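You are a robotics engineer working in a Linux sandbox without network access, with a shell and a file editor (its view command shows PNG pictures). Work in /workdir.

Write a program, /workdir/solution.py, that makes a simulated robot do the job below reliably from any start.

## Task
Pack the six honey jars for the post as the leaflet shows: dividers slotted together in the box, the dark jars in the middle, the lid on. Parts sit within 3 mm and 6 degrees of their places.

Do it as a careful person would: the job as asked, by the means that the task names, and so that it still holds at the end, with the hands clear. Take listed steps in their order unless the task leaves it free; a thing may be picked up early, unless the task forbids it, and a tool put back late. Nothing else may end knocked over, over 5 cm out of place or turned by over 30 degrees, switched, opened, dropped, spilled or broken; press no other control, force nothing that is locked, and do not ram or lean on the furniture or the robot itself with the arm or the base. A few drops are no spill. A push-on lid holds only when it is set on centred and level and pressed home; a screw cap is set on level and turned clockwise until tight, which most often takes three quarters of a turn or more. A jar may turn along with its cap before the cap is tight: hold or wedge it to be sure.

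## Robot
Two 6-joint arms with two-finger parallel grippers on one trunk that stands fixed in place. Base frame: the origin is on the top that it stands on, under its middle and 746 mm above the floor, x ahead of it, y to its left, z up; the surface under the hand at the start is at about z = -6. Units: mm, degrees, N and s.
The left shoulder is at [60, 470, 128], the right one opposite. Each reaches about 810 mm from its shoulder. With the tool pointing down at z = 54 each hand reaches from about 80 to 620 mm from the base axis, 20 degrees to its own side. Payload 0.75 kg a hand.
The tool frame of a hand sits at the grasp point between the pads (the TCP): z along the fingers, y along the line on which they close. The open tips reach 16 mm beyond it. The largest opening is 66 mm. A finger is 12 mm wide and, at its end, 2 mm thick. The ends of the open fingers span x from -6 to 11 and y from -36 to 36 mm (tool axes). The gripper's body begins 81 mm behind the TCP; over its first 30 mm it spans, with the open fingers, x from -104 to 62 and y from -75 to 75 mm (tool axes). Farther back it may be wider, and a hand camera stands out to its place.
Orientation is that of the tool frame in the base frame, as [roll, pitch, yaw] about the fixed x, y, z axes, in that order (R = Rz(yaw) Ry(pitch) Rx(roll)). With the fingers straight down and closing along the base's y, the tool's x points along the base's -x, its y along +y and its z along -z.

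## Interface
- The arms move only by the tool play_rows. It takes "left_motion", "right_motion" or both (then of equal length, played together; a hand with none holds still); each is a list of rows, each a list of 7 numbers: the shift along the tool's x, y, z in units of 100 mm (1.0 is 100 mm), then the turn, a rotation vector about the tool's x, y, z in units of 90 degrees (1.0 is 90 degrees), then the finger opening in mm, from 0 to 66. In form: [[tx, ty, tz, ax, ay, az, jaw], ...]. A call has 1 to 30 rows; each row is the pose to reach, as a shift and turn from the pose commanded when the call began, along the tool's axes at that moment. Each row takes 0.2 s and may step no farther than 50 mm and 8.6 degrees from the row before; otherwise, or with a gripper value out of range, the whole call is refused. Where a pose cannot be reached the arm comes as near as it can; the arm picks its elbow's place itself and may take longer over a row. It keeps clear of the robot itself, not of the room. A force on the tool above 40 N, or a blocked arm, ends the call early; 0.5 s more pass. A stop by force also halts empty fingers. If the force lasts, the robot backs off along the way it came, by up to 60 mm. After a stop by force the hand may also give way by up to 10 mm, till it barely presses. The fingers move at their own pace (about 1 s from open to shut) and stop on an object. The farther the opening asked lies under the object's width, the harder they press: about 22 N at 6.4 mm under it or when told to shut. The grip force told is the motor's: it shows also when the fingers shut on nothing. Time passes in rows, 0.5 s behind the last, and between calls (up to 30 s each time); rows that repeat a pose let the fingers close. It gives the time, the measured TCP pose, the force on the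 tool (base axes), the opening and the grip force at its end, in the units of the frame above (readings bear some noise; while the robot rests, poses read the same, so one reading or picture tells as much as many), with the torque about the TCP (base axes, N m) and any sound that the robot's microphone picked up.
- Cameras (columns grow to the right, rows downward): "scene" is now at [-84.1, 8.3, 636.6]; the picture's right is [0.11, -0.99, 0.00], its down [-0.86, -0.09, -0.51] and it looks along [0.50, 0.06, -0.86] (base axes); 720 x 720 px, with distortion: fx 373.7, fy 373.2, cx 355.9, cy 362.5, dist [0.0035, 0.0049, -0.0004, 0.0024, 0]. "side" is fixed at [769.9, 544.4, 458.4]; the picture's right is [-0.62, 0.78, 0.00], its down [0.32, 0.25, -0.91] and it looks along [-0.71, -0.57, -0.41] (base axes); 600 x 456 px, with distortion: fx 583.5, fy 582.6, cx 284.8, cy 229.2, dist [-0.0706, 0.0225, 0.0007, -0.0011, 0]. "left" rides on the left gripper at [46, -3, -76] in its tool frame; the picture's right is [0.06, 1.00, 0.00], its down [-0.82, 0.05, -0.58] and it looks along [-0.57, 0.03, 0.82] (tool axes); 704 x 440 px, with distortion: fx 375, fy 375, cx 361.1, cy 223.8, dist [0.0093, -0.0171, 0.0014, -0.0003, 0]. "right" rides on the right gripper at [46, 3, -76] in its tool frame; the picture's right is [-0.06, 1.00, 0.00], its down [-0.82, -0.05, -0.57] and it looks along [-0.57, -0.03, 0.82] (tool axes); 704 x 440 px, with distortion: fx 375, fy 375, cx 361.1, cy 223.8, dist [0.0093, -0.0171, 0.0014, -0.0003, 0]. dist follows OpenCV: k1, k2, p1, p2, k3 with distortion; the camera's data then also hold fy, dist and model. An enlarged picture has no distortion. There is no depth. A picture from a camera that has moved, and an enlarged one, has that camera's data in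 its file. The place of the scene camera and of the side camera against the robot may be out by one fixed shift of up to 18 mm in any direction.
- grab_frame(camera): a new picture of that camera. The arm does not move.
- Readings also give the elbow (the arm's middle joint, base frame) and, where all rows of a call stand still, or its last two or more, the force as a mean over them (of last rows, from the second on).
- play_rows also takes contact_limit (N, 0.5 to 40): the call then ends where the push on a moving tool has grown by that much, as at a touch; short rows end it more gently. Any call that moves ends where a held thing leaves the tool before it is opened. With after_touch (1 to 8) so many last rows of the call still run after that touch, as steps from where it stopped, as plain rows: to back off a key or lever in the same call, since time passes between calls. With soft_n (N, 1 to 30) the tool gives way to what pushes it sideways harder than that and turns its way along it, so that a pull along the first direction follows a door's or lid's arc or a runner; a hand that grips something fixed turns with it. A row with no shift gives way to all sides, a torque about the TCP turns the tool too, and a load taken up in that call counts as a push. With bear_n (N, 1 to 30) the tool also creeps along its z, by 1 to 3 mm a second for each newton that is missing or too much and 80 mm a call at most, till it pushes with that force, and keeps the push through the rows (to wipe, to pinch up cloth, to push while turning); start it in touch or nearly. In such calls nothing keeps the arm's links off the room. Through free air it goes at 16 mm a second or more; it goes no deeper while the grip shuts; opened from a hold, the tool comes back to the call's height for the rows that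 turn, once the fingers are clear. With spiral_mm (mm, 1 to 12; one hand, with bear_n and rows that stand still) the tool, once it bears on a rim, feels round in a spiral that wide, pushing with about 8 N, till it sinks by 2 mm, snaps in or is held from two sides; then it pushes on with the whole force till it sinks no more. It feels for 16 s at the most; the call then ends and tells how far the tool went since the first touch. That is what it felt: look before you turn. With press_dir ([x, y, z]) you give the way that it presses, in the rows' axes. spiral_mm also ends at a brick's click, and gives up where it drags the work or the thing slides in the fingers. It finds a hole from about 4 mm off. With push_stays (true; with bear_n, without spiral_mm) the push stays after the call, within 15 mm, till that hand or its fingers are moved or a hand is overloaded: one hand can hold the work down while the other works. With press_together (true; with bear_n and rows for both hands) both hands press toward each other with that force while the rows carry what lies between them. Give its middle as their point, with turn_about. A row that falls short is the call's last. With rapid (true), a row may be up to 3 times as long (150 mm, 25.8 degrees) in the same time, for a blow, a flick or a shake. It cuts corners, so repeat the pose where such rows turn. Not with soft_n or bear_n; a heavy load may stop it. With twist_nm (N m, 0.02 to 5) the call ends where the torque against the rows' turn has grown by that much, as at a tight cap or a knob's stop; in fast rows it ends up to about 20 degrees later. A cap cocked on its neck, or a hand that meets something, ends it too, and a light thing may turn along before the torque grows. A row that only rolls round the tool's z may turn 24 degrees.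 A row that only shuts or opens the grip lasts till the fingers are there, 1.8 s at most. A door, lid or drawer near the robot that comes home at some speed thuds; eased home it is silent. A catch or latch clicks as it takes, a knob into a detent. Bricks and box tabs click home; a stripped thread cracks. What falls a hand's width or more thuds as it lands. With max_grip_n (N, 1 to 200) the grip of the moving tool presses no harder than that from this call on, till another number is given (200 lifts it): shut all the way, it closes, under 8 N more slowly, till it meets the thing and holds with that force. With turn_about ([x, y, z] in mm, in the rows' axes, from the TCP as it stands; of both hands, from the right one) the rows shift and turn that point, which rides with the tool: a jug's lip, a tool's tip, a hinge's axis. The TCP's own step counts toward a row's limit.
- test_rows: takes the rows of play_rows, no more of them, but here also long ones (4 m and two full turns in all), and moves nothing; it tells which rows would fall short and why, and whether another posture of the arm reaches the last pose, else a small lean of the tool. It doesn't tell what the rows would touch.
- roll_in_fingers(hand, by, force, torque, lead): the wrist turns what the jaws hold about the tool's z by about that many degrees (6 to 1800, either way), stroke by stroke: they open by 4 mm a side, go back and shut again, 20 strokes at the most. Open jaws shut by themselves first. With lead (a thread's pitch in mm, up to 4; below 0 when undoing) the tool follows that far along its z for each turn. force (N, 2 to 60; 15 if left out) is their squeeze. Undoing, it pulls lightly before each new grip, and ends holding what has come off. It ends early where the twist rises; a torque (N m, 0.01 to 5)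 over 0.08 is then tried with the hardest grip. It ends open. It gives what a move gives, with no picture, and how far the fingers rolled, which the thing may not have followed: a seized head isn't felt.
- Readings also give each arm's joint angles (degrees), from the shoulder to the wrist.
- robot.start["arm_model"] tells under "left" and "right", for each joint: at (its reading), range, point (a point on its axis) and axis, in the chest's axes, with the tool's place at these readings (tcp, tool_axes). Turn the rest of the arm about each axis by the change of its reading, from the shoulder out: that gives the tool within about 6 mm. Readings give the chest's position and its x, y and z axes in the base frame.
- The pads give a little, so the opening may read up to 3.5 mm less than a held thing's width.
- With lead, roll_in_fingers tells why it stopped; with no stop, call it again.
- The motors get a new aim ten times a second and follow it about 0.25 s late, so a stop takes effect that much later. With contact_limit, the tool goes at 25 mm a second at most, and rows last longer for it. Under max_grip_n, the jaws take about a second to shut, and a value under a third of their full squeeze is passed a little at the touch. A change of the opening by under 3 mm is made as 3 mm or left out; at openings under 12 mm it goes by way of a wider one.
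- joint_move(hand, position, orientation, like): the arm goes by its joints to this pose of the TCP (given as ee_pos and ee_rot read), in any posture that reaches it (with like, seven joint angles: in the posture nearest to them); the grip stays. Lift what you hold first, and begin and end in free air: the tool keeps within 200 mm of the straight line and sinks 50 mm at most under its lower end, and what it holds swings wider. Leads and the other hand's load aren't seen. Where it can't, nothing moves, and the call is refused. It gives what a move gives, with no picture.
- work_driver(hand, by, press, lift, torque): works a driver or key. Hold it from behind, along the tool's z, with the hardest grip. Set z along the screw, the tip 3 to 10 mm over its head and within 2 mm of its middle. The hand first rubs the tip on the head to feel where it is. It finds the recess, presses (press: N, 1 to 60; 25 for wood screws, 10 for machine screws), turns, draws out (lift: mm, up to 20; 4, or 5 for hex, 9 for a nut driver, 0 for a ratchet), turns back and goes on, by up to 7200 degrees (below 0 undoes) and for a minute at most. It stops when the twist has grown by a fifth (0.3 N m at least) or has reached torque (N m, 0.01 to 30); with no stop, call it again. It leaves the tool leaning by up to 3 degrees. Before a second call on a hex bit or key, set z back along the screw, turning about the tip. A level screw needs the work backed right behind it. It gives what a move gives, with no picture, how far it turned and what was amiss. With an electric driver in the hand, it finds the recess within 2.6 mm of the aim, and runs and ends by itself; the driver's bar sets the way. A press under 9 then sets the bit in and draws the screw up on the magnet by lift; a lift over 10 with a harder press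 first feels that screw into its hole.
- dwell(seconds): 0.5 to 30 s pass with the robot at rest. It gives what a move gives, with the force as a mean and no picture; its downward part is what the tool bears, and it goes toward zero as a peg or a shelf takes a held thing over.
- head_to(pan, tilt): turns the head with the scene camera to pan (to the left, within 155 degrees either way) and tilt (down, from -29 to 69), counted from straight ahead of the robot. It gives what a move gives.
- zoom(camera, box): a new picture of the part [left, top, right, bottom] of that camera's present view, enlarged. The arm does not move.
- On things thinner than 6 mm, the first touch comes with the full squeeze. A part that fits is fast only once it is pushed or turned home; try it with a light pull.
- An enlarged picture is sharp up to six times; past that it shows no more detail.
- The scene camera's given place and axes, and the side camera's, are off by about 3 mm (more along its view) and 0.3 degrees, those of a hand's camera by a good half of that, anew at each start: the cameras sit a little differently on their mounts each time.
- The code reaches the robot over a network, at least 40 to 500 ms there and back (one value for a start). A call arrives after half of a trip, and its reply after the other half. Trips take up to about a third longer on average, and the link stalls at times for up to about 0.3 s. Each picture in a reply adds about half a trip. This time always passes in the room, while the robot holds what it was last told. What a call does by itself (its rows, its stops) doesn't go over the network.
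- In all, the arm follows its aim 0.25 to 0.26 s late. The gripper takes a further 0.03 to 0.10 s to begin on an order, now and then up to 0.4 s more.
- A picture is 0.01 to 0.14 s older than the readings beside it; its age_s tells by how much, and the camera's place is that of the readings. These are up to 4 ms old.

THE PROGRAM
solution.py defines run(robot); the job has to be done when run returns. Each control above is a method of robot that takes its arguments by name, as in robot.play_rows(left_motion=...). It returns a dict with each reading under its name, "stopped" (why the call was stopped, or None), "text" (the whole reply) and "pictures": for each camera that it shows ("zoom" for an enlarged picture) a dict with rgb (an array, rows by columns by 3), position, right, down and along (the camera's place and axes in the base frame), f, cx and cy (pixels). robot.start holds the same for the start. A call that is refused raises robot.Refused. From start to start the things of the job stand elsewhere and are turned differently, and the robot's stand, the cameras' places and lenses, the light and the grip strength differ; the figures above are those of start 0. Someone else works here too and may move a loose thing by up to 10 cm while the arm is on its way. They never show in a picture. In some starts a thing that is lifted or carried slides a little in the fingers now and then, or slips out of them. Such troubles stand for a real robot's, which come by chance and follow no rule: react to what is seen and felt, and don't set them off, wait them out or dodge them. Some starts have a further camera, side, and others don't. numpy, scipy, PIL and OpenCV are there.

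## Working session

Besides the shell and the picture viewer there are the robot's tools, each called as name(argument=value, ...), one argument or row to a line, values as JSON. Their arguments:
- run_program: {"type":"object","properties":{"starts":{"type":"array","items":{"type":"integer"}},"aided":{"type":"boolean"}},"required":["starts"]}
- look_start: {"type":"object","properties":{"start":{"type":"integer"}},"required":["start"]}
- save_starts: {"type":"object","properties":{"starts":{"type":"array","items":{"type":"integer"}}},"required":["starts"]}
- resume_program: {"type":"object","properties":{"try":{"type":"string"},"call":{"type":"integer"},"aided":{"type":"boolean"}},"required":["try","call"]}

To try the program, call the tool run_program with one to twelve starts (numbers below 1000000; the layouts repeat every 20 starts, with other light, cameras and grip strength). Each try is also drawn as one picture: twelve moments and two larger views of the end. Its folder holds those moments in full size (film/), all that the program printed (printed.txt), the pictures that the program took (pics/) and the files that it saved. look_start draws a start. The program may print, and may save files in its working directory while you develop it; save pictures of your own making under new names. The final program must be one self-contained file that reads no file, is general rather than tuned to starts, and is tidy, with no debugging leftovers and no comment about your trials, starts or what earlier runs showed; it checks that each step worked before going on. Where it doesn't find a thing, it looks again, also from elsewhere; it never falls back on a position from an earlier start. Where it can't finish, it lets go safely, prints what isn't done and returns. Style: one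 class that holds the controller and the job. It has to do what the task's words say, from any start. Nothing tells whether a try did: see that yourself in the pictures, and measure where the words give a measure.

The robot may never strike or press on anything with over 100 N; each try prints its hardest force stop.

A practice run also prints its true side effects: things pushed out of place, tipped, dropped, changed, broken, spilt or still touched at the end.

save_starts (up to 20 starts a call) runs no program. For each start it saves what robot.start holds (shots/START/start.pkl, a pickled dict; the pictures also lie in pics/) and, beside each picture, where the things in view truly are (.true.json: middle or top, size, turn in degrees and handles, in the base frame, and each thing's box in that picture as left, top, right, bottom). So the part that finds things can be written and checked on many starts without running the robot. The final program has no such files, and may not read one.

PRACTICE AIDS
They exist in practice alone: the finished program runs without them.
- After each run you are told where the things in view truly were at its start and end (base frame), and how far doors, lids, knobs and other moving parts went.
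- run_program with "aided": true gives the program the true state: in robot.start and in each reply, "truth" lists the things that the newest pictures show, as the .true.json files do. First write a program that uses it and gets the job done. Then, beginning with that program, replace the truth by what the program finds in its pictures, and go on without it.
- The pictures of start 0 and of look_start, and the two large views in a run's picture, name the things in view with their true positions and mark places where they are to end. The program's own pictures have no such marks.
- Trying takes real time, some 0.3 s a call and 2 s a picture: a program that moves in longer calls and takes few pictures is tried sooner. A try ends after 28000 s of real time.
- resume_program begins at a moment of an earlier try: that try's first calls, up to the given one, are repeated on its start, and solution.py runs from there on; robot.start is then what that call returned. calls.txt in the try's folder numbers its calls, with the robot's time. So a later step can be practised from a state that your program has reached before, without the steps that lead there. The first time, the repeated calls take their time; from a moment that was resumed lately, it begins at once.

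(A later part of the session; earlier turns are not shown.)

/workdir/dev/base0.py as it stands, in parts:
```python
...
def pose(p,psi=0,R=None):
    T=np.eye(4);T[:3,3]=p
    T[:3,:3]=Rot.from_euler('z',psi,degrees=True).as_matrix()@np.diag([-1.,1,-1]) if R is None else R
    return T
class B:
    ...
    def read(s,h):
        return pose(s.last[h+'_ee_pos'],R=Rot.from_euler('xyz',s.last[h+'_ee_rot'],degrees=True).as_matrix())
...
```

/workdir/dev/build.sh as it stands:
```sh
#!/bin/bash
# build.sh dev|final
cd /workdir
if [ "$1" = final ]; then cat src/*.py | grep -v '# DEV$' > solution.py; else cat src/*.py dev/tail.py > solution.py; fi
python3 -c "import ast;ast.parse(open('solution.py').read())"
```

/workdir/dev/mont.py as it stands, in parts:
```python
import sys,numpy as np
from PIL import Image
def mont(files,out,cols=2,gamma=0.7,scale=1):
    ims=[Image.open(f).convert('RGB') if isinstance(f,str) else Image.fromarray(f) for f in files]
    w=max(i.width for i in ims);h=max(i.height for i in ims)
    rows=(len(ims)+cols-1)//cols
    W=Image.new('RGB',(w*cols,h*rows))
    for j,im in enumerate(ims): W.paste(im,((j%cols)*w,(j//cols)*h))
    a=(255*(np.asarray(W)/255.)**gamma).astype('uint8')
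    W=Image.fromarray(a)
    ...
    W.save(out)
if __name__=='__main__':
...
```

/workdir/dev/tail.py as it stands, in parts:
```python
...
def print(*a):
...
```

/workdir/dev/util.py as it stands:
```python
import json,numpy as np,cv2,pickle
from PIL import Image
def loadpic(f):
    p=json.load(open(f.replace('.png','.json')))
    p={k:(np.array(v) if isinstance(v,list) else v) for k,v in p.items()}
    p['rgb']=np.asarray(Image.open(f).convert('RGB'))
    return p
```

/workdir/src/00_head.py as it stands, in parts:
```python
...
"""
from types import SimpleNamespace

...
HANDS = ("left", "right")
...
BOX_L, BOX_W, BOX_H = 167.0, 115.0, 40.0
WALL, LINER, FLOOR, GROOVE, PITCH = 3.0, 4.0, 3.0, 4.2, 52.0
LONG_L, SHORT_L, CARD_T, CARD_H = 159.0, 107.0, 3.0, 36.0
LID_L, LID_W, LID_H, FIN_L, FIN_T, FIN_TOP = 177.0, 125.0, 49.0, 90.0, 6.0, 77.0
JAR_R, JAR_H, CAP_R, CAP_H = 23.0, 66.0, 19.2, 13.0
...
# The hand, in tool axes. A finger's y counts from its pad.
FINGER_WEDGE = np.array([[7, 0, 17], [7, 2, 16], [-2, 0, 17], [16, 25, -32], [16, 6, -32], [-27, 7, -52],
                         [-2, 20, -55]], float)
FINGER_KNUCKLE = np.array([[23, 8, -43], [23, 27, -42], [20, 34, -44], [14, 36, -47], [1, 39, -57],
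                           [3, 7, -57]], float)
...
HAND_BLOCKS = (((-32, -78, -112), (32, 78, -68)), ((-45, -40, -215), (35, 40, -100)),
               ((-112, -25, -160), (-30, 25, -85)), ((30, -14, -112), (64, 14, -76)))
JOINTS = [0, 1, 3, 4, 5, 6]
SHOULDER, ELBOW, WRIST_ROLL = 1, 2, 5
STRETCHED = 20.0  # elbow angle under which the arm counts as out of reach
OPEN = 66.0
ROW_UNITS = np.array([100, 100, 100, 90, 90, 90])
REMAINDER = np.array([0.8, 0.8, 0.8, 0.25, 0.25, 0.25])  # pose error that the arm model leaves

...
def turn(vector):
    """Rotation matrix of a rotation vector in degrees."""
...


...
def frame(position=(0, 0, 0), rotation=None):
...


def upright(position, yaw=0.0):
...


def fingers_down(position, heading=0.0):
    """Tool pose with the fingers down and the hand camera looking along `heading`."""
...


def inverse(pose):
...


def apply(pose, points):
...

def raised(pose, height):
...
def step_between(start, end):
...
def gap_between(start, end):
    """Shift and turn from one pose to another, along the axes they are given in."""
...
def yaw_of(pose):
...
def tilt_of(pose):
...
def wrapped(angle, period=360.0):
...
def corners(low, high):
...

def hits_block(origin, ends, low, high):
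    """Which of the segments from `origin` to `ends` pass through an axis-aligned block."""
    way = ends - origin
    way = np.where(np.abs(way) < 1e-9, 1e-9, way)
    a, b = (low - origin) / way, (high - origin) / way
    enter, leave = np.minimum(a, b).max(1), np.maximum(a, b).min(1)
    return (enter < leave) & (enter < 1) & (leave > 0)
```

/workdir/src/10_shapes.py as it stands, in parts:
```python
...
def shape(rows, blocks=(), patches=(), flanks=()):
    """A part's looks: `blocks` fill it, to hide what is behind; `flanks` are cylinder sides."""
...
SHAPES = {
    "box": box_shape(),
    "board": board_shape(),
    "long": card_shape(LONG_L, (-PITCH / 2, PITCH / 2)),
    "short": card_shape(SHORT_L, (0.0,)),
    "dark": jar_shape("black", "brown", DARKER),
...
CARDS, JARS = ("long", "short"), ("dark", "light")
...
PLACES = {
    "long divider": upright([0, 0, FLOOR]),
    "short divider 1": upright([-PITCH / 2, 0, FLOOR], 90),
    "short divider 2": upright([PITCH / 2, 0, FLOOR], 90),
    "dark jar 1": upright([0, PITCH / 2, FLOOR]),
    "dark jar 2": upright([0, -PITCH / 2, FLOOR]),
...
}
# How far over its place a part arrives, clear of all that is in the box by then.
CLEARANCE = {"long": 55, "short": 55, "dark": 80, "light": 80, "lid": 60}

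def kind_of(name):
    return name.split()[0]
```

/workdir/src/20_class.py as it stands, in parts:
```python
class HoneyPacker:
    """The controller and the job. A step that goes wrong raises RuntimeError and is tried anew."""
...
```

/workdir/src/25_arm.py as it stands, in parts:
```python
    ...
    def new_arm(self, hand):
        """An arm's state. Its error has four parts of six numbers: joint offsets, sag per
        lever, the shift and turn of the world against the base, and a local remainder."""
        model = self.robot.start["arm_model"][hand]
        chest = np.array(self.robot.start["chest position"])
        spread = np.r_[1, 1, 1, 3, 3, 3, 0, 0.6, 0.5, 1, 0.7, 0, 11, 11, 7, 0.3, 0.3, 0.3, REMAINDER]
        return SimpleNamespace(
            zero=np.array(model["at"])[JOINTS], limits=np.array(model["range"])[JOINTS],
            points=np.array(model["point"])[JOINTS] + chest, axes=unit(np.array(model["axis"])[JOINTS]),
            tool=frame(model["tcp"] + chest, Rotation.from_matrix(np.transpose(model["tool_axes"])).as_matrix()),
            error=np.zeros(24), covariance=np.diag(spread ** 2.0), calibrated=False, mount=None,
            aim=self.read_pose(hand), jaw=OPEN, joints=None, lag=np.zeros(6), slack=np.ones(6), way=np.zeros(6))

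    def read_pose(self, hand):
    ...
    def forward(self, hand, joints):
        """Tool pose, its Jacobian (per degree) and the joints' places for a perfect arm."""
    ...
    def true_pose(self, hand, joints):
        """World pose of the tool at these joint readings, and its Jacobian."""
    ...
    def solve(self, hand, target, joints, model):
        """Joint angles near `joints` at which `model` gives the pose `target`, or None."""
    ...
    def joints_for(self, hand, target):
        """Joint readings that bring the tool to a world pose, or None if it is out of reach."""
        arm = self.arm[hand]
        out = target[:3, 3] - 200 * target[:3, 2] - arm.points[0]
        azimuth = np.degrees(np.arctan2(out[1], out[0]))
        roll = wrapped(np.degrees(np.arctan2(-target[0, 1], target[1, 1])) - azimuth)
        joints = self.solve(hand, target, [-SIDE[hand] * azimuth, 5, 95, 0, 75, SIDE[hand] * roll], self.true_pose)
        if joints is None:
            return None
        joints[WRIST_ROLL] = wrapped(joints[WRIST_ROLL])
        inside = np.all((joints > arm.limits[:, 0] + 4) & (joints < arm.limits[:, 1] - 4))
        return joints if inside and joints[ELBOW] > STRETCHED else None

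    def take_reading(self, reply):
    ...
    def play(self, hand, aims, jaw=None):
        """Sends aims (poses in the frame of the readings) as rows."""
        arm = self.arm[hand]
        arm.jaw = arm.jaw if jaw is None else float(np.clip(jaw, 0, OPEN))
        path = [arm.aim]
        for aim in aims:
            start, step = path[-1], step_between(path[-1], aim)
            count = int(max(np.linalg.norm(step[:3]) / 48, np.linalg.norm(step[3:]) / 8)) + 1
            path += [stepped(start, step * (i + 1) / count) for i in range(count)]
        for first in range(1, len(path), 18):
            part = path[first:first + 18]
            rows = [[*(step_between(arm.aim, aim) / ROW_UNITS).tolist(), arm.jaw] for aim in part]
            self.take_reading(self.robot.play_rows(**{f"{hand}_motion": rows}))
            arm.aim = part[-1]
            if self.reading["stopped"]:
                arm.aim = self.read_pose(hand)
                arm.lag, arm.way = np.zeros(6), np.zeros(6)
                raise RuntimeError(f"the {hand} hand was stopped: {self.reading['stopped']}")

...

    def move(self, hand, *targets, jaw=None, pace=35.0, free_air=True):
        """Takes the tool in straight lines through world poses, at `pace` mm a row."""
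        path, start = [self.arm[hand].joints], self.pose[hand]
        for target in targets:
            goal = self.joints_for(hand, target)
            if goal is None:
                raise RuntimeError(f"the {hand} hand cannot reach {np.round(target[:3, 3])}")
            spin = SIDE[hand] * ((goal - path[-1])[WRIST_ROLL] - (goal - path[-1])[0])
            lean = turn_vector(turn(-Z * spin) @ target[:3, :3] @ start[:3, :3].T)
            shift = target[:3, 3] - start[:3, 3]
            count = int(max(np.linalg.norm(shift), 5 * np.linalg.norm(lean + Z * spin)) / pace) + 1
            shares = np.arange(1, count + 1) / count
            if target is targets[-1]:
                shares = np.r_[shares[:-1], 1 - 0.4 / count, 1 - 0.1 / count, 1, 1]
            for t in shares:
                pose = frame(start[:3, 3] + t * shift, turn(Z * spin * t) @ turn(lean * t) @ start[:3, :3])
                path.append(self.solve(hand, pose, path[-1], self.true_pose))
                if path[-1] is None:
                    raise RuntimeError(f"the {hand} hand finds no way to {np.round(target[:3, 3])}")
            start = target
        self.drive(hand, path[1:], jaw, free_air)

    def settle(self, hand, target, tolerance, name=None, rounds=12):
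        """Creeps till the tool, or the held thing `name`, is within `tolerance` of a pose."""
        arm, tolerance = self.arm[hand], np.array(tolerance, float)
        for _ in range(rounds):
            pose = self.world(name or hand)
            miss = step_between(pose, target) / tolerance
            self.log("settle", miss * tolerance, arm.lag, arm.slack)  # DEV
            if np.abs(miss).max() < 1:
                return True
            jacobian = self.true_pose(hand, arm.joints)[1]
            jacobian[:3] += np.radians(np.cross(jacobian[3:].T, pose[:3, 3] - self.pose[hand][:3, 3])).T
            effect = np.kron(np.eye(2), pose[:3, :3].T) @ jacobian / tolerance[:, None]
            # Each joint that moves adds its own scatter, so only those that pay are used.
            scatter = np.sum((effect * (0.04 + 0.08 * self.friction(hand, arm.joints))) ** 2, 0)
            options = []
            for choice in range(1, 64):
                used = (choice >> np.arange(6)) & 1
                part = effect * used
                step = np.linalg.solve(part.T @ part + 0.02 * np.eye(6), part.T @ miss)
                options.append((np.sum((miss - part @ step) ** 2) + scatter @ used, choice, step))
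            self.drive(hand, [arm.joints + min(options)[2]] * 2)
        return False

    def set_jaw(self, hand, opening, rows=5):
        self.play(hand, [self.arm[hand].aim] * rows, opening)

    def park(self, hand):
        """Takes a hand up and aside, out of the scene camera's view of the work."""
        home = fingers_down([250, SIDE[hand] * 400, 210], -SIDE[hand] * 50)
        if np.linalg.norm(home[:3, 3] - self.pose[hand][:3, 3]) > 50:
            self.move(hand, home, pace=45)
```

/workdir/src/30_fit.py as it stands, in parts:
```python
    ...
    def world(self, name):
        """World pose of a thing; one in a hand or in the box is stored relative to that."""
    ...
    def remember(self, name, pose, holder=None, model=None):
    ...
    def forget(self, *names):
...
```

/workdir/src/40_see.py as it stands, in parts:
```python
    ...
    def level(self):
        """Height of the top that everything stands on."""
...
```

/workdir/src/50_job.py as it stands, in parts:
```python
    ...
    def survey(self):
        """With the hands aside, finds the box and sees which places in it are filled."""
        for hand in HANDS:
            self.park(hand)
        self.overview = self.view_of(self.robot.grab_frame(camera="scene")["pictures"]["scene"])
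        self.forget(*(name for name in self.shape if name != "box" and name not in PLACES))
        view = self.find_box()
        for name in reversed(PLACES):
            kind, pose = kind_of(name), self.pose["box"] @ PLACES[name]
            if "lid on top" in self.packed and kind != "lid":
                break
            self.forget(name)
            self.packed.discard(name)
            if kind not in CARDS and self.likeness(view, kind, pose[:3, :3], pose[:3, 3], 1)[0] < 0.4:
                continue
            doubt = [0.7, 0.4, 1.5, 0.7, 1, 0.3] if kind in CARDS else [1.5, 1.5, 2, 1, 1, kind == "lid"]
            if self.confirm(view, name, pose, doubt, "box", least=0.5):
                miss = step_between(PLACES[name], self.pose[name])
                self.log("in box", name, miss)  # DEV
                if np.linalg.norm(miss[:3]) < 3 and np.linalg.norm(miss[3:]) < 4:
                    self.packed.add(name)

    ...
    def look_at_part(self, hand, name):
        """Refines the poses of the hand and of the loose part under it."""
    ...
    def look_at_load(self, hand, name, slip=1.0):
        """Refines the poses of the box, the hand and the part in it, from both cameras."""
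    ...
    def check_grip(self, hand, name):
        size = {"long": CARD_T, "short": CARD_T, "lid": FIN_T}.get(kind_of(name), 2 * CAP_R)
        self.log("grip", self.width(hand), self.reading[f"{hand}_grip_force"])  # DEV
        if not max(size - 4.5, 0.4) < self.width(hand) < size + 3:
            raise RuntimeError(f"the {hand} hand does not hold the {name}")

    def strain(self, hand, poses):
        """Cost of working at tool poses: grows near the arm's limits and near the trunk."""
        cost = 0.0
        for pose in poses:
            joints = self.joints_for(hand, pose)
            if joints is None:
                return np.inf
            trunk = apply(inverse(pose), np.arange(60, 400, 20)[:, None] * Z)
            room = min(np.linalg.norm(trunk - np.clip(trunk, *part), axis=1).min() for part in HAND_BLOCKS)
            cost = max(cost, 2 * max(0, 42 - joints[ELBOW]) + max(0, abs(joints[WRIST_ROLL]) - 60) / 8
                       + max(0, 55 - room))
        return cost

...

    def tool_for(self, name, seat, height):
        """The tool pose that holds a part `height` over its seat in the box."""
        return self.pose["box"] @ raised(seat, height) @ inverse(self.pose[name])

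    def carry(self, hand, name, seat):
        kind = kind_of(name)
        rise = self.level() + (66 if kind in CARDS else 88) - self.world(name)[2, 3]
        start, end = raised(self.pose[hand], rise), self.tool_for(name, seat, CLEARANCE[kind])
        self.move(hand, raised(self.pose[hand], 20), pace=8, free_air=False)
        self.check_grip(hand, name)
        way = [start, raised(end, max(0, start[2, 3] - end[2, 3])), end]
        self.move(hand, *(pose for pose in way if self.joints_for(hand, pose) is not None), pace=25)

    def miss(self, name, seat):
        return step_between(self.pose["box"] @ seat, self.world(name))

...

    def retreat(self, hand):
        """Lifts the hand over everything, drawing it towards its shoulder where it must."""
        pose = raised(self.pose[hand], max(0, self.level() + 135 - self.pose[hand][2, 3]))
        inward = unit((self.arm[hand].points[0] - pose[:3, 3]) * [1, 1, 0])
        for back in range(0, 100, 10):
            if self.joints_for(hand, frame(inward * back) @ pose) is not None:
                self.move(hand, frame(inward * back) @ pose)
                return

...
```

```bash
cd /workdir; python3 - <<'E'
import re
def sub(f,a,b,n=1):
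    s=open(f).read(); assert a in s,(f,a); open(f,'w').write(s.replace(a,b,n))
def between(f,a,b,new):
    s=open(f).read(); i=s.index(a); j=s.index(b,i) if b else len(s); open(f,'w').write(s[:i]+new+s[j:])
open('dev/ed.py','w').write('''def sub(f,a,b,n=1):
    import glob; f=glob.glob(f'/workdir/src/{f}*')[0] if f[0].isdigit() else f
    s=open(f).read(); assert a in s,(f,a); open(f,'w').write(s.replace(a,b,n))
def between(f,a,b,new):
    import glob; f=glob.glob(f'/workdir/src/{f}*')[0] if f[0].isdigit() else f
    s=open(f).read(); i=s.index(a); j=s.index(b,i) if b else len(s); open(f,'w').write(s[:i]+new+s[j:])
''')
exec(open('dev/ed.py').read())
sub('00','3.0, 4.0, 3.0, 4.2, 52.0','3.0, 4.0, 4.0, 4.2, 52.0')
sub('00','STRETCHED = 20.0','STRETCHED = 22.0')
sub('00','REMAINDER = np','SCATTER = np.array([0.35, 0.35, 0.35, 0.12, 0.12, 0.12])  # of the pose that the motors aim at\nREMAINDER = np')
sub('25',"aim=self.read_pose(hand), jaw=OPEN, joints=None, lag=np.zeros(6), slack=np.ones(6), way=np.zeros(6))","aim=self.read_pose(hand), aim_known=False, jaw=OPEN, joints=None, lag=np.zeros(6))")
between('25','''                arm.aim = self.read_pose(hand)
''','    def move(','''                arm.aim, arm.aim_known = self.read_pose(hand), False
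                raise RuntimeError(f"the {hand} hand was stopped: {self.reading['stopped']}")

    def lead(self, hand, joints, way):
        """How far the joints' aims must lie off to bear the arm's weight and to move it `way`.

        A joint whose `way` is zero is aimed at the middle of its friction, so that it stays put.
        """
        points = self.forward(hand, joints)[2]
        reach = np.linalg.norm((points[4] - points[SHOULDER])[:2])
        sag = np.array([0, 0.2 - reach / 300, -0.3, 0, -0.05, 0])
        friction = np.array([0.13, 0.3 + reach / 600, 0.38, 0.17, 0.24, 0.15])
        return sag + self.arm[hand].lag + way * friction

    def drive(self, hand, path, jaw=None, free_air=True):
        """Takes the joints along `path`. In free air, what they fall short is noted for the next move."""
        arm = self.arm[hand]
        before, way, aims = arm.joints, np.zeros(6), []
        for joints in path:
            moving = np.abs(joints - before) > 0.02
            way, before = np.where(moving, np.sign(joints - before), way), np.where(moving, joints, before)
            aims.append(self.forward(hand, joints + self.lead(hand, joints, way))[0])
        self.play(hand, aims, jaw)
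        self.log("joints", way, path[-1] - arm.joints, arm.lag, arm.joints[ELBOW])  # DEV
        if free_air:
            short = np.clip(path[-1] - arm.joints, -0.4, 0.4) * (way != 0)
            arm.lag = np.clip(0.95 * arm.lag + 0.25 * short, -0.5, 0.5)

''')
between('25','    def settle(','    def set_jaw','''    def joint_effect(self, hand, name):
        """Shift and turn of the tool or of a held thing, in world axes, per degree of each joint."""
        jacobian = self.true_pose(hand, self.arm[hand].joints)[1]
        lever = self.world(name)[:3, 3] - self.pose[hand][:3, 3]
        jacobian[:3] += np.radians(np.cross(jacobian[3:].T, lever)).T
        return jacobian

    def settle(self, hand, name, target, tolerance, hover=0.0, rounds=15):
        """Creeps till the tool, or the held thing `name`, is within `tolerance` of a pose.

        With `hover` it ends that much higher, where a `dip` will take it through the pose.
        """
        arm, tolerance = self.arm[hand], np.array(tolerance, float)
        local = np.kron(np.eye(2), target[:3, :3].T) / tolerance[:, None]
        for done in range(rounds + 1):
            jacobian = self.joint_effect(hand, name)
            swing = jacobian[:, SHOULDER] / jacobian[2, SHOULDER]
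            weigh = local @ (np.eye(6) - (hover > 0) * np.outer(swing - np.eye(6)[2], np.eye(6)[2]))
            miss, effect = weigh @ (gap_between(self.world(name), target) + hover * swing), weigh @ jacobian
            self.log("settle", miss * tolerance)  # DEV
            if np.abs(miss).max() < 1 + 0.04 * done:
                return True
            # Each joint that moves adds its own scatter, so only those that pay are used.
            scatter = np.linalg.inv(self.joint_effect(hand, hand)) * SCATTER
            options = []
            for choice in range(1, 64):
                part = effect * ((choice >> np.arange(6)) & 1)
                step = np.linalg.solve(part.T @ part + 0.05 * np.eye(6), part.T @ miss)
                cost = np.sum((miss - part @ step) ** 2) + 0.5 * np.sum(part ** 2 @ scatter ** 2)
                options.append((cost + 0.05 * step @ step, choice, step))
            if done < rounds:
                self.drive(hand, [arm.joints + min(options)[2]] * 2)
        return False

    def dip(self, hand, name, depth):
        """Goes down by the shoulder alone, which keeps the alignment of all other joints."""
        step = -depth / self.joint_effect(hand, name)[2, SHOULDER]
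        self.drive(hand, [self.arm[hand].joints + np.eye(6)[SHOULDER] * step * t for t in (0.5, 1, 1)], free_air=False)

    def fix_aim(self, hand):
        """Rows count from the last aim; a move by the joints, in free air, makes sure of it."""
        arm = self.arm[hand]
        if not arm.aim_known:
            angles = Rotation.from_matrix(arm.aim[:3, :3]).as_euler("xyz", degrees=True)
            self.take_reading(self.robot.joint_move(hand=hand, position=arm.aim[:3, 3].tolist(),
                                                    orientation=angles.tolist(),
                                                    like=list(self.reading[f"{hand}_joint angles"])))
            arm.aim_known, arm.lag = True, np.zeros(6)

''')
sub('25','''            self.move(hand, home, pace=45)
''','''            self.move(hand, home, pace=45)
        self.fix_aim(hand)
''')
sub('00','''def hits_block(''','''def wires(vertices, count):
    """Points along the lines between all pairs of `vertices`."""
    a, b = np.triu_indices(len(vertices), 1)
    return np.linspace(vertices[a], vertices[b], count).reshape(-1, 3)


def distance_to_block(points, low, high):
    """Distance of the nearest point from an axis-aligned block; below zero inside it."""
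    beyond = np.maximum(low - points, points - high)
    return np.min(np.linalg.norm(np.maximum(beyond, 0), axis=1) + np.minimum(beyond.max(1), 0))


def hits_block(''')
between('50','    def strain(','    def tool_for','''    def strain(self, hand, pose, lift):
        """Cost of working at a tool pose and above it: grows near the arm's limits and the trunk."""
        joints, lifted = self.joints_for(hand, pose), self.joints_for(hand, raised(pose, lift))
        if joints is None or lifted is None:
            return np.inf
        trunk = apply(inverse(pose), np.arange(60, 400, 20)[:, None] * Z)
        room = min(distance_to_block(trunk, *np.array(part)) for part in HAND_BLOCKS)
        return (max(0, 65 - joints[ELBOW]) ** 2 / 25 + 2 * max(0, 34 - lifted[ELBOW]) + max(0, 55 - room)
                + max(0, abs(joints[WRIST_ROLL]) - 60) / 8 + max(0, 30 - joints[WRIST_BEND]))

    def crowding(self, pose, opening, name):
        """Cost of the hand coming near any thing but `name` at a tool pose."""
        finger = np.vstack([wires(FINGER_WEDGE, 16), FINGER_KNUCKLE]) + Y * opening / 2
        points = apply(pose, np.vstack([finger, finger * [1, -1, 1],
                                        *(wires(corners(*part)[1::2], 8) for part in HAND_BLOCKS)]))
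        room = points[:, 2].min() - self.level()
        for other, model in self.shape.items():
            if other != name and np.linalg.norm((self.world(other) - pose)[:2, 3]) < 250:
                local = apply(inverse(self.world(other)), points)
                room = min([room, *(distance_to_block(local, *part) for part in model.blocks)])
        return max(0, 7 - room) ** 2

    def plan(self, name, place):
        """Chooses the hand, its grip (a tool pose in the part's frame) and the part's seat in the box."""
        kind = kind_of(name)
        how = HANDLING[kind]
        spins = [upright([0, 0, 0], yaw) for yaw in range(0, 360, 15 if kind in JARS else 180)]
        ends = ((self.world(name), how.opening, 70), (self.pose["box"] @ PLACES[place], how.size + 8, how.clearance))
        options = []
        for hand, offset, lean in itertools.product(HANDS, how.offsets, how.leans):
            grip = fingers_down([offset, 0, how.height]) @ frame(rotation=turn(Y * lean)) @ frame(-PAD)
            take, put = ([self.strain(hand, pose @ spin @ grip, lift) for spin in spins] for pose, _, lift in ends)
            if np.isinf(min(take) + min(put)):
                continue
            take, put = ([cost if np.isinf(cost) else cost + self.crowding(pose @ spin @ grip, opening, name)
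                          for cost, spin in zip(costs, spins)] for costs, (pose, opening, _) in zip((take, put), ends))
            for (a, first), (b, second) in itertools.product(zip(take, spins), zip(put, spins)):
                swing = abs(wrapped(yaw_of(ends[1][0] @ second) - yaw_of(ends[0][0] @ first)))
                cost = a + b + swing / 60 + abs(lean) / 3 + abs(offset) / 4 + (offset > 0)
                options.append((cost, len(options), hand, first @ grip, PLACES[place] @ second @ inverse(first)))
        if not options:
            raise RuntimeError(f"no hand reaches both the {place} and its place")
        self.log("plan", place, min(options)[:3], yaw_of(ends[0][0] @ min(options)[3]) + 180, tilt_of(min(options)[3]), min(options)[3][:3, 3])  # DEV
        return min(options)[2:]

    def pick(self, hand, name, grip, place):
        """Takes a loose part; from then on it goes by the name of its place."""
        opening = HANDLING[kind_of(name)].opening
        above = raised(self.world(name) @ grip, 55)
        self.move(hand, raised(above, max(0, self.level() + 125 - above[2, 3])), above, jaw=max(opening, 36))
        self.look_at_part(hand, name)
        self.move(hand, raised(self.world(name) @ grip, 26), jaw=opening, pace=15)
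        self.settle(hand, hand, raised(self.world(name) @ grip, 26), [2, 1.2, 3, 1, 1, 1], rounds=4)
        self.look_at_part(hand, name)
        self.move(hand, self.world(name) @ grip, pace=8)
        if not self.settle(hand, hand, self.world(name) @ grip, [1.3, 0.6, 1.3, 0.7, 1, 0.7], rounds=6):
            if np.linalg.norm(step_between(self.pose[hand], self.world(name) @ grip)[:3]) > 3.5:
                raise RuntimeError(f"the fingers do not get round the {place}")
        self.set_jaw(hand, 0)
        self.remember(place, self.world(name), hand)
        self.pose[place][1, 3] = 0
        self.forget(name)
        self.check_grip(hand, place)

''')
sub('50','''        size = {"long": CARD_T, "short": CARD_T, "lid": FIN_T}.get(kind_of(name), 2 * CAP_R)
''','''        size = HANDLING[kind_of(name)].size
''')
sub('50','self.tool_for(name, seat, CLEARANCE[kind])','self.tool_for(name, seat, HANDLING[kind].clearance)')
between('50','    def miss(','    def retreat','''    def height_over(self, name, seat):
        """How far the highest corner of a part's underside is above its seat."""
        low, high = SHAPES[kind_of(name)].blocks[0]
        self.log("miss", step_between(self.pose["box"] @ seat, self.world(name)), self.reading[f"{self.holder[name]}_wrist_force"])  # DEV
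        return apply(inverse(self.pose["box"] @ seat) @ self.world(name), corners(low, high)[::2])[:, 2].max()

    def insert(self, hand, name, seat):
        """Lines a held part up just over the rim, dips it in and takes it down to its seat."""
        kind, rim = kind_of(name), BOX_H - seat[2, 3]
        how = HANDLING[kind]
        self.look_at_load(hand, name, slip=2)
        if kind not in CARDS:
            self.settle(hand, name, self.pose["box"] @ raised(seat, how.clearance), [1.5, 1.5, 4, 1.5, 1.5, 2])
        for _ in range(6):
            self.move(hand, self.tool_for(name, seat, rim + 7), pace=8)
            self.look_at_load(hand, name)
            self.settle(hand, name, self.pose["box"] @ raised(seat, rim - 1), how.tolerance, hover=5)
            self.dip(hand, name, self.height_over(name, seat) - rim + 6)
            self.look_at_load(hand, name)
            if self.height_over(name, seat) < rim - 2.5:
                break
        else:
            raise RuntimeError(f"the {name} does not go in")
        for push in (4, 10, 16):
            self.move(hand, self.tool_for(name, seat, 5), pace=5, free_air=False)
            if kind not in CARDS:
                self.look_at_load(hand, name)
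                self.settle(hand, name, self.pose["box"] @ seat, how.tolerance, hover=4, rounds=6)
            self.dip(hand, name, min(self.height_over(name, seat), 8) + push)
            self.look_at_load(hand, name)
            if self.height_over(name, seat) < 1.8:
                return
        raise RuntimeError(f"the {name} does not go down to its seat")

    def release(self, hand, name):
        """Stops pressing, opens the fingers a little and draws them out upward."""
        self.drive(hand, [self.arm[hand].joints], free_air=False)
        self.remember(name, self.world(name), "box")
        self.set_jaw(hand, HANDLING[kind_of(name)].size + 8, rows=4)
        self.move(hand, raised(self.pose[hand], 28), pace=10, free_air=False)
        self.retreat(hand)

''')
between('10','# How far over its place','\n\ndef kind_of','''
# How each kind is handled: the width and height at which it is gripped, the opening to approach
# with, the choice of grips along it and of leans, the height over its seat at which it is clear
# of all that is in the box by then, and how well it has to be lined up to go in.
CARD_GRIP = dict(size=CARD_T, height=CARD_H - 9, opening=14, leans=range(-30, 31, 10), clearance=52,
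                 tolerance=(0.7, 0.25, 2.0, 0.8, 0.6, 0.2))
JAR_GRIP = dict(size=2 * CAP_R, height=JAR_H - 6, opening=58, offsets=(0,), leans=(0, -10, -20, -30), clearance=80,
                tolerance=(0.6, 0.6, 2.0, 0.8, 0.8, 4.0))
HANDLING = {
    "long": SimpleNamespace(offsets=(0,), **CARD_GRIP),
    "short": SimpleNamespace(offsets=(-26, -18, 18, 26), **CARD_GRIP),
    "dark": SimpleNamespace(**JAR_GRIP),
    "light": SimpleNamespace(**JAR_GRIP),
    "lid": SimpleNamespace(size=FIN_T, height=FIN_TOP - 12, opening=24, offsets=(0,), leans=range(-30, 31, 10),
                           clearance=60, tolerance=(0.6, 0.6, 2.0, 0.6, 0.6, 0.4)),
}
''')
sub('00','SHOULDER, ELBOW, WRIST_ROLL = 1, 2, 5','SHOULDER, ELBOW, WRIST_BEND, WRIST_ROLL = 1, 2, 4, 5')
sub('00','FINGER_WEDGE =','PAD = np.array([1.5, 0.0, 8.0])\nFINGER_WEDGE =')
sub('00','from types import','import itertools\nfrom types import')
sub('25','points[4] - points[SHOULDER]','points[WRIST_BEND] - points[SHOULDER]')
sub('25','''        azimuth = np.degrees''','''        if np.linalg.norm(out) > 630:
            return None
        azimuth = np.degrees''')
sub('50','''                if np.linalg.norm(miss[:3]) < 3 and np.linalg.norm(miss[3:]) < 4:''','''                if np.linalg.norm(miss[:3] / [1, 1, 2]) < 3 and np.linalg.norm(miss[3:]) < 4:''')
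E
cat > dev/t10.py <<'E'
exec(open('/workdir/dev/dbg.py').read().split("if __name__")[0])
import time,json
K={'honey gift box':'box','long card divider':'long','short card divider':'short','green box lid':'lid','light honey jar':'light','dark honey jar':'dark'}
def truth(s):
    T={}
    for f in glob.glob(f'/workdir/shots/{s}/pics/*.true.json'):
        j=json.load(open(f));j=j if isinstance(j,list) else j['things']
        for t in j: T[(t['name'],*t['centre'])]=t
    return list(T.values())
def setup(s):
    st=pickle.load(open(f'/workdir/shots/{s}/start.pkl','rb'))
    P=HoneyPacker(SimpleNamespace(start=st))
    for i,t in enumerate(truth(s)):
        k=K.get(t['name'])
        if k and t.get('tilt',0)<10: P.remember(k if k=='box' else f'{k} loose {i}',upright(np.array(t['centre'])-Z*{'box':20,'long':18,'short':18,'lid':38.5}.get(k,33),t['yaw']))
    return P
if __name__=='__main__':
  for s in map(int,sys.argv[1:]):
    P=setup(s);o=[];t0=time.time()
    for pl in PLACES:
        n=[x for x in P.shape if kind_of(x)==kind_of(pl) and 'loose' in x]
        if not n: continue
        try:
            h,g,seat=P.plan(n[0],pl);a=P.joints_for(h,P.world(n[0])@g);e=P.pose['box']@seat@g;b=P.joints_for(h,e)
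            o.append(f"{pl[:2]}:{h[0]} l{180-tilt_of(g):.0f} e{b[2]:.0f} r{b[5]:.0f} c{P.crowding(P.world(n[0])@g,HANDLING[kind_of(pl)].opening,n[0]):.0f}/{P.crowding(e,HANDLING[kind_of(pl)].size+8,n[0]):.0f}")
        except RuntimeError as x: o.append(str(x))
        P.forget(n[0]);P.remember(pl,P.pose['box']@PLACES[pl],'box')
    print(s,' | '.join(o),f'{time.time()-t0:.0f}s')
E
nproc; for s in "0 1 2" "3 4 5" "6 7 8" "9 15 16"; do python3 dev/t10.py $s & done; wait
```

```text
2
6 lo:l l10 e82 r-8 c17/0 | sh:l l0 e99 r77 c0/0 | sh:l l0 e86 r83 c0/0 | da:r l0 e63 r55 c0/0 | li:r l0 e80 r23 c0/0 | li:r l0 e86 r29 c0/0 | li:r l10 e57 r-4 c0/0 | li:r l10 e63 r19 c0/0 | li:l l0 e88 r-9 c0/0 18s
7 lo:l l20 e72 r145 c20/0 | sh:l l30 e51 r-95 c0/0 | sh:l l0 e57 r65 c0/0 | da:r l0 e85 r-26 c0/0 | da:r l0 e77 r43 c0/0 | li:r l0 e69 r-24 c0/0 | li:r l0 e59 r16 c0/0 | li:r l0 e98 r-29 c0/0 | li:r l0 e90 r25 c0/0 | li:l l20 e65 r-32 c0/0 21s
8 lo:l l0 e82 r-26 c18/0 | sh:l l0 e77 r67 c0/0 | sh:l l0 e92 r65 c0/0 | da:r l10 e68 r-9 c0/0 | da:r l10 e58 r19 c0/0 | li:r l20 e63 r-8 c0/0 | li:r l30 e58 r-57 c0/0 | li:r l0 e72 r-10 c0/0 | li:r l0 e62 r30 c0/0 | li:l l0 e77 r-26 c0/0 19s
9 lo:l l0 e87 r-4 c18/0 | sh:l l0 e79 r84 c0/0 | sh:l l0 e94 r83 c0/0 | da:r l0 e79 r49 c0/0 | da:r l0 e75 r58 c0/0 | li:r l0 e59 r35 c0/0 | li:r l10 e68 r34 c0/0 | li:r l0 e94 r63 c0/2 | li:r l0 e90 r41 c0/0 | li:l l0 e82 r-4 c0/0 20s
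15 lo:l l10 e56 r-12 c15/0 | sh:l l0 e62 r79 c0/0 | sh:l l0 e81 r78 c0/0 | da:r l0 e93 r74 c0/0 | da:r l0 e92 r37 c0/0 | li:r l0 e77 r44 c0/0 | li:r l0 e76 r-37 c0/0 | li:r l0 e106 r-16 c0/0 | li:r l0 e105 r-39 c0/0 | li:l l0 e64 r-13 c0/0 22s
16 lo:l l10 e61 r-22 c18/0 | sh:l l0 e85 r67 c0/0 | sh:l l0 e68 r69 c0/0 | da:r l0 e89 r44 c0/0 | da:r l0 e89 r51 c0/0 | li:r l0 e103 r44 c0/0 | li:r l0 e103 r67 c0/0 | li:r l0 e73 r44 c0/0 | li:r l0 e72 r50 c0/0 | li:l l0 e69 r-24 c0/0 20s
0 lo:l l0 e100 r-11 c18/0 | sh:l l0 e94 r82 c0/0 | sh:l l0 e106 r75 c0/0 | da:r l0 e57 r-58 c0/0 | da:r l10 e65 r30 c0/0 | li:r l20 e66 r-16 c0/0 | li:r l20 e56 r-39 c0/0 | li:r l0 e77 r-14 c0/0 | li:r l0 e71 r40 c0/0 | li:l l0 e95 r-11 c0/0 20s
1 lo:l l0 e59 r32 c26/0 | sh:l l10 e61 r-67 c0/0 | sh:l l0 e72 r-58 c0/0 | da:r l0 e87 r56 c0/0 | da:r l0 e70 r25 c0/0 | li:r l0 e82 r-27 c0/0 | li:r l0 e65 r46 c0/0 | li:r l0 e89 r-40 c0/0 | li:r l0 e72 r-40 c0/0 | li:l l10 e66 r35 c0/0 22s
2 lo:l l10 e70 r74 c18/0 | sh:l l0 e76 r-12 c0/0 | sh:l l0 e79 r-6 c0/0 | da:r l0 e83 r-48 c0/0 | da:r l0 e68 r15 c0/0 | li:r l0 e91 r32 c0/0 | li:r l0 e77 r20 c0/0 | li:r l0 e73 r51 c0/0 | li:r l0 e56 r10 c0/0 | li:l l0 e66 r81 c0/0 20s
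3 lo:l l0 e85 r5 c25/0 | sh:l l0 e94 r-87 c0/0 | sh:l l0 e78 r-87 c0/0 | da:r l0 e71 r-18 c0/0 | da:r l0 e80 r47 c0/0 | li:r l0 e85 r-22 c0/0 | li:r l0 e93 r29 c0/0 | li:r l10 e67 r-17 c0/0 | li:r l0 e63 r20 c0/0 | li:l l0 e80 r5 c0/0 23s
4 lo:l l0 e91 r-28 c17/0 | sh:l l0 e100 r62 c0/0 | sh:l l0 e87 r65 c0/0 | da:r l10 e66 r-17 c0/0 | da:r l10 e65 r56 c0/0 | li:r l0 e71 r28 c0/0 | li:r l0 e75 r34 c0/0 | li:r l20 e60 r2 c0/0 | li:r l20 e65 r8 c0/0 | li:l l0 e86 r-28 c0/0 21s
5 lo:l l10 e70 r4 c22/0 | sh:l l0 e74 r-88 c0/0 | sh:l l0 e91 r-87 c0/0 | da:r l0 e76 r-38 c0/0 | da:r l0 e64 r47 c0/0 | li:r l0 e60 r-35 c0/0 | li:r l10 e62 r7 c0/0 | li:r l0 e88 r-12 c0/0 | li:r l0 e77 r13 c0/0 | li:l l0 e77 r4 c0/0 18s
```

```bash
cd /workdir; dev/build.sh dev
```

```text
(no output)
```

run_program(
  starts=[0,2,7],
  aided=true,
)

```text
start 0: the program ran to its end; ended at 131 s after 112 calls; force stops 0; side effects: jar cross is still touched; picture: runs/010_start0/film.png
truly, at the start (base frame, mm): honey gift box middle [169.0, 65.0, 14.0], turned 94.0 degrees; long card divider middle [264.0, 277.0, 20.0], turned -91.0 degrees; short card divider middle [164.0, 278.0, 20.0], turned -91.0 degrees; short card divider middle [214.0, 278.0, 20.0], turned -91.0 degrees; green box lid middle [352.0, 276.0, 40.0], turned -91.0 degrees; light honey jar middle [237.0, -133.0, 35.0], turned 89.0 degrees; light honey jar middle [154.0, -214.0, 35.0], turned 89.0 degrees; light honey jar middle [319.0, -134.0, 35.0], turned 89.0 degrees; light honey jar middle [236.0, -215.0, 35.0], turned 89.0 degrees; dark honey jar middle [155.0, -132.0, 35.0], turned 89.0 degrees; dark honey jar middle [304.0, -247.0, 35.0], turned 46.0 degrees; jar board middle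 [236.0, -174.0, -2.0], turned -91.0 degrees; honey pack leaflet middle [518.0, 30.0, 127.0], turned -93.0 degrees; divider board middle [269.0, 277.0, 4.0], turned -91.0 degrees; small orange t-shirt middle [464.0, -401.0, 28.0], its own corners (two of the hem, then the upper outer ends) [[454.0, -444.0, -5.0], [437.0, -393.0, -4.0], [461.0, -285.0, -5.0], [519.0, -444.0, -5.0]], the middle of its top edge [466.0, -371.0, 50.0], 18% lying open
truly, at the end (base frame, mm): honey gift box middle [170.0, 67.0, 14.0], turned 93.0 degrees; long card divider middle [170.0, 67.0, 16.0], turned -87.0 degrees; short card divider middle [169.0, 93.0, 16.0], turned 3.0 degrees; short card divider middle [171.0, 42.0, 16.0], turned 3.0 degrees; green box lid middle [352.0, 276.0, 40.0], turned -91.0 degrees; light honey jar middle [237.0, -133.0, 35.0], turned 89.0 degrees; light honey jar middle [154.0, -214.0, 35.0], turned 89.0 degrees; light honey jar middle [319.0, -134.0, 35.0], turned 89.0 degrees; light honey jar middle [236.0, -215.0, 35.0], turned 89.0 degrees; dark honey jar middle [155.0, -132.0, 35.0], turned 89.0 degrees; dark honey jar middle [304.0, -247.0, 35.0], turned 46.0 degrees; divider board middle [269.0, 277.0, 4.0], turned -91.0 degrees; jar board middle [236.0, -174.0, -2.0], turned -91.0 degrees; small orange t-shirt middle [464.0, -401.0, 28.0], its own corners (two of the hem, then the upper outer ends) [[454.0, -444.0, -5.0], [437.0, -393.0, -4.0], [461.0, -285.0, -5.0], [519.0, -444.0, -5.0]], the middle of its top edge [466.0, -371.0, 50.0], 18% lying open; honey pack leaflet middle [518.0, 30.0, 127.0], turned -93.0 degrees
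~~~~~~~^^^^^^^^^^^^^^^^^^^
  File "solution.py", line 1195, in insert
    raise RuntimeError(f"the {name} does not go down to its seat")
RuntimeError: the short divider 2 does not go down to its seat

real 167 cpu 11

start 2: the program ran to its end; ended at 404 s after 367 calls; force stops 0; side effects: none; picture: runs/010_start2/film.png
truly, at the start (base frame, mm): honey gift box middle [234.0, -11.0, 15.0], turned -169.0 degrees; long card divider middle [239.0, 235.0, 21.0], turned -92.0 degrees; short card divider middle [140.0, 238.0, 21.0], turned -92.0 degrees; short card divider middle [189.0, 237.0, 21.0], turned -92.0 degrees; green box lid middle [327.0, 232.0, 42.0], turned -92.0 degrees; light honey jar middle [273.0, -166.0, 36.0], turned 101.0 degrees; light honey jar middle [209.0, -262.0, 36.0], turned 101.0 degrees; light honey jar middle [354.0, -150.0, 36.0], turned 101.0 degrees; light honey jar middle [289.0, -246.0, 36.0], turned 101.0 degrees; dark honey jar middle [202.0, -167.0, 36.0], turned -96.0 degrees; dark honey jar middle [370.0, -230.0, 36.0], turned 101.0 degrees; jar board middle [281.0, -206.0, -1.0], turned -79.0 degrees; honey pack leaflet middle [534.0, 43.0, 128.0], turned -87.0 degrees; divider board middle [244.0, 235.0, 5.0], turned -92.0 degrees; small orange t-shirt middle [527.0, -391.0, 30.0], its own corners (two of the hem, then the upper outer ends) [[522.0, -435.0, -4.0], [499.0, -386.0, -3.0], [511.0, -276.0, -4.0], [586.0, -428.0, -4.0]], the middle of its top edge [525.0, -361.0, 51.0], 18% lying open
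truly, at the end (base frame, mm): honey gift box middle [232.0, -9.0, 15.0], turned -169.0 degrees; long card divider middle [232.0, -9.0, 17.0], turned 11.0 degrees; short card divider middle [258.0, -3.0, 17.0], turned -79.0 degrees; short card divider middle [206.0, -13.0, 17.0], turned -79.0 degrees; green box lid middle [231.0, -9.0, 57.0], turned 11.0 degrees; light honey jar middle [279.0, 26.0, 32.0], turned 98.0 degrees; light honey jar middle [186.0, -45.0, 32.0], turned 98.0 degrees; light honey jar middle [176.0, 7.0, 32.0], turned 98.0 degrees; light honey jar middle [288.0, -23.0, 32.0], turned 98.0 degrees; dark honey jar middle [236.0, -35.0, 32.0], turned -101.0 degrees; dark honey jar middle [226.0, 17.0, 32.0], turned 98.0 degrees; divider board middle [244.0, 235.0, 5.0], turned -92.0 degrees; jar board middle [281.0, -206.0, -1.0], turned -79.0 degrees; small orange t-shirt middle [527.0, -391.0, 30.0], its own corners (two of the hem, then the upper outer ends) [[522.0, -435.0, -4.0], [499.0, -386.0, -3.0], [511.0, -276.0, -4.0], [586.0, -428.0, -4.0]], the middle of its top edge [525.0, -361.0, 51.0], 18% lying open
DONE
real 482 cpu 36

start 7: the program ran to its end; ended at 614 s after 406 calls; force stops 0; side effects: none; picture: runs/010_start7/film.png
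truly, at the start (base frame, mm): honey gift box middle [298.0, -58.0, 16.0], turned 89.0 degrees; long card divider middle [297.0, 207.0, 22.0], turned -83.0 degrees; short card divider middle [197.0, 195.0, 22.0], turned -83.0 degrees; short card divider middle [247.0, 201.0, 22.0], turned -83.0 degrees; green box lid middle [384.0, 218.0, 43.0], turned -83.0 degrees; light honey jar middle [319.0, -218.0, 37.0], turned 92.0 degrees; light honey jar middle [240.0, -303.0, 37.0], turned 92.0 degrees; light honey jar middle [401.0, -215.0, 37.0], turned 92.0 degrees; light honey jar middle [321.0, -300.0, 37.0], turned 92.0 degrees; dark honey jar middle [237.0, -221.0, 37.0], turned 92.0 degrees; dark honey jar middle [413.0, -324.0, 37.0], turned -19.0 degrees; divider board middle [301.0, 208.0, 6.0], turned -83.0 degrees; jar board middle [320.0, -259.0, 0.0], turned -88.0 degrees; honey pack leaflet middle [571.0, -29.0, 129.0], turned -90.0 degrees; small orange t-shirt middle [538.0, -449.0, 28.0], its own corners (two of the hem, then the upper outer ends) [[617.0, -446.0, -2.0], [545.0, -453.0, -3.0], [490.0, -350.0, -3.0], [592.0, -527.0, -3.0]], the middle of its top edge [455.0, -426.0, 1.0], 20% lying open
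truly, at the end (base frame, mm): honey gift box middle [298.0, -57.0, 16.0], turned 89.0 degrees; long card divider middle [298.0, -57.0, 18.0], turned 89.0 degrees; short card divider middle [299.0, -31.0, 18.0], turned -1.0 degrees; short card divider middle [297.0, -83.0, 18.0], turned 179.0 degrees; green box lid middle [298.0, -58.0, 59.0], turned -91.0 degrees; light honey jar middle [273.0, -5.0, 33.0], turned 91.0 degrees; light honey jar middle [272.0, -109.0, 33.0], turned 91.0 degrees; light honey jar middle [323.0, -109.0, 33.0], turned 91.0 degrees; light honey jar middle [324.0, -6.0, 33.0], turned 92.0 degrees; dark honey jar middle [271.0, -56.0, 33.0], turned 90.0 degrees; dark honey jar middle [323.0, -56.0, 33.0], turned -21.0 degrees; jar board middle [320.0, -259.0, 0.0], turned -88.0 degrees; divider board middle [302.0, 208.0, 6.0], turned -83.0 degrees; small orange t-shirt middle [538.0, -449.0, 28.0], its own corners (two of the hem, then the upper outer ends) [[617.0, -446.0, -2.0], [545.0, -453.0, -3.0], [490.0, -350.0, -3.0], [592.0, -527.0, -3.0]], the middle of its top edge [455.0, -426.0, 1.0], 20% lying open
DONE
real 668 cpu 35
```

```bash
cd /workdir; ls runs/010_start2; cat runs/010_start2/printed.txt | head -5 | cut -c1-200; cat > dev/lg.sh <<'E'
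#!/bin/bash
# lg.sh run from to [extra exclude regex] [width]
grep -v -E "candidate|mean force|\] grip|${4:-XXXX}" /workdir/runs/$1/log.txt | awk -F'[][ ]' -v a=$2 -v b=$3 '($2>=a && $2<=b) || /^PRINT/' | cut -c1-${5:-200}
E
chmod +x dev/lg.sh; dev/lg.sh 010_start0 84 112 "joints" 260
```

```text
calls.txt
film
film.png
fits.pkl
log.txt
pics
printed.txt
solution.py
DONE
real 482 cpu 36
[85] truth ('short card divider', 167.0, 91.0, 68.0, 4.0, 0)
[86 108] fit#44 l:bo=0.81/39 l:shdi1=0.82/28 l:lodi=0.93/81 l:shdi2=0.96/24 s:bo=0.93/133 s:shdi1=1.00/53 s:lodi=0.96/81 s:shdi2=0.91/29 left[ 0.4 -0.8 -0.2 -0.2 -0.1 0. ] short divider 2[ 0.3 0.1 -0.4 -0.1 -0.2 -0.1] box[ 0. 0. 0. -0. -0. 0.]
[88] truth ('short card divider', 167.0, 93.0, 59.0, 4.0, 0)
[89 110] fit#45 l:bo=0.77/33 l:shdi1=0.88/29 l:lodi=0.91/79 l:shdi2=1.00/25 s:bo=0.94/131 s:shdi1=1.00/51 s:lodi=0.96/81 s:shdi2=0.94/29 left[ 0. 0. -0.1 -0. -0. -0. ] short divider 2[-0. 0. 0. -0. 0. -0.] box[ 0. 0. 0. -0. -0. 0.]
[89 110] settle [ 0.9 -1.59 -3.11 -1.16 -0.37 0.3 ]
[90 111] settle [-0.52 -0.84 0.46 -0.95 -0.05 -0.14]
[91 112] settle [ 0.02 0.57 -1.13 -0.64 -0.03 0.04]
[92 113] settle [-1.2 0.53 -0.82 -0.65 0.31 0.13]
[93 114] settle [ 1.1 0.26 0. -0.76 -0.27 -0.05]
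[94 115] settle [ 0.74 -1.33 0.23 -1.09 -0.18 0.05]
[95 116] settle [ 0.4 0.65 -0.14 -0.62 -0.07 0.04]
[96 118] settle [ 0.19 0.66 -0.14 -0.61 -0.08 0.02]
[97 118] settle [ 0.66 -0.28 0. -0.86 -0.28 -0.08]
[97 118] miss [-0.34 -0.83 39.99 0.16 0.09 0.08] [0.3, 1.0, -1.0]
[99] truth ('honey gift box', 168.0, 67.0, 14.0, 94.0, 0)
[99] truth ('short card divider', 165.0, 93.0, 46.0, 4.0, 1)
[99] truth ('short card divider', 170.0, 42.0, 16.0, 4.0, 0)
[100 120] fit#46 l:bo=0.75/24 l:shdi1=0.97/31 l:lodi=0.93/76 l:shdi2=0.96/24 s:bo=0.93/128 s:shdi1=0.96/45 s:lodi=0.99/77 s:shdi2=0.86/24 left[ 0. -0.2 -0.2 -0. 0. 0. ] short divider 2[-0. -0. -0. -0. 0. -0.] box[ 0.5 0.6 -0. -0. 0. 0.2]
[100 120] miss [-1. 0.53 30.66 1.42 0.42 -0.13] [0.0, 2.4, 2.5]
[101 123] miss [ 0.7 0.12 5.06 0.12 0.1 -0.23] [0.2, -2.6, 3.6]
[103] truth ('honey gift box', 168.0, 68.0, 14.0, 94.0, 0)
[103] truth ('long card divider', 168.0, 68.0, 16.0, -87.0, 0)
[103] truth ('short card divider', 167.0, 94.0, 16.0, 4.0, 1)
[104 124] fit#47 l:bo=0.32/8 l:shdi1=0.92/24 l:lodi=0.86/62 l:shdi2=0.96/24 s:bo=0.96/128 s:shdi1=1.00/39 s:lodi=0.70/49 s:shdi2=1.00/22 left[ 0.8 0.1 -0.3 0.2 -0.1 -0.3] short divider 2[-0.6 -0. 0.9 0. 0.6 0.1] box[ 0.5 -0.1 0. -0. -0. -0.1]
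[104 124] miss [-0.72 0.5 1.63 0.63 0.74 0.24] [-3.2, 7.4, 8.0]
[105 126] miss [ 0.93 -0.77 4.73 0.04 0.09 -0.02] [4.4, -10.0, -3.0]
[107] truth ('honey gift box', 169.0, 68.0, 14.0, 93.0, 0)
[107] truth ('long card divider', 170.0, 68.0, 16.0, -87.0, 0)
[107] truth ('short card divider', 169.0, 94.0, 16.0, 3.0, 1)
[107] truth ('short card divider', 171.0, 42.0, 16.0, 3.0, 0)
[108 127] fit#48 l:bo=0.36/10 l:shdi1=0.77/20 l:lodi=0.86/62 l:shdi2=0.96/23 s:bo=0.96/128 s:shdi1=1.00/39 s:lodi=0.56/39 s:shdi2=0.86/19 left[ 0.3 0.2 -0. -0. -0.1 -0. ] short divider 2[ 0.4 -0. 1. 0.2 -1. -0. ] box[-0.1 -1.3 0. -0. -0. -0.4]
[108 127] miss [-0.07 0.1 2.4 0.62 -0.86 0.26] [-3.5, 7.4, 19.2]
[109 129] miss [-0.14 -0.8 3.45 0.22 -0.04 0.19] [2.6, -9.7, -2.9]
[111] truth ('honey gift box', 170.0, 67.0, 14.0, 93.0, 0)
[111] truth ('long card divider', 170.0, 67.0, 16.0, -87.0, 0)
[111] truth ('short card divider', 169.0, 93.0, 16.0, 3.0, 0)
[112 130] fit#49 l:bo=0.19/5 l:shdi1=0.75/18 l:lodi=0.90/66 l:shdi2=1.00/23 s:bo=0.97/129 s:shdi1=1.00/39 s:lodi=0.57/40 s:shdi2=1.00/21 left[-0.5 0. 0.2 0.2 -0. 0. ] short divider 2[-1.1 0.1 0. 0.1 1.3 0. ] box[-0.5 -0.4 0. -0. -0. -0.1]
[112 130] miss [-1.95 -0.58 2.2 0.42 1.38 0.18] [-4.6, 14.1, 26.3]
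```

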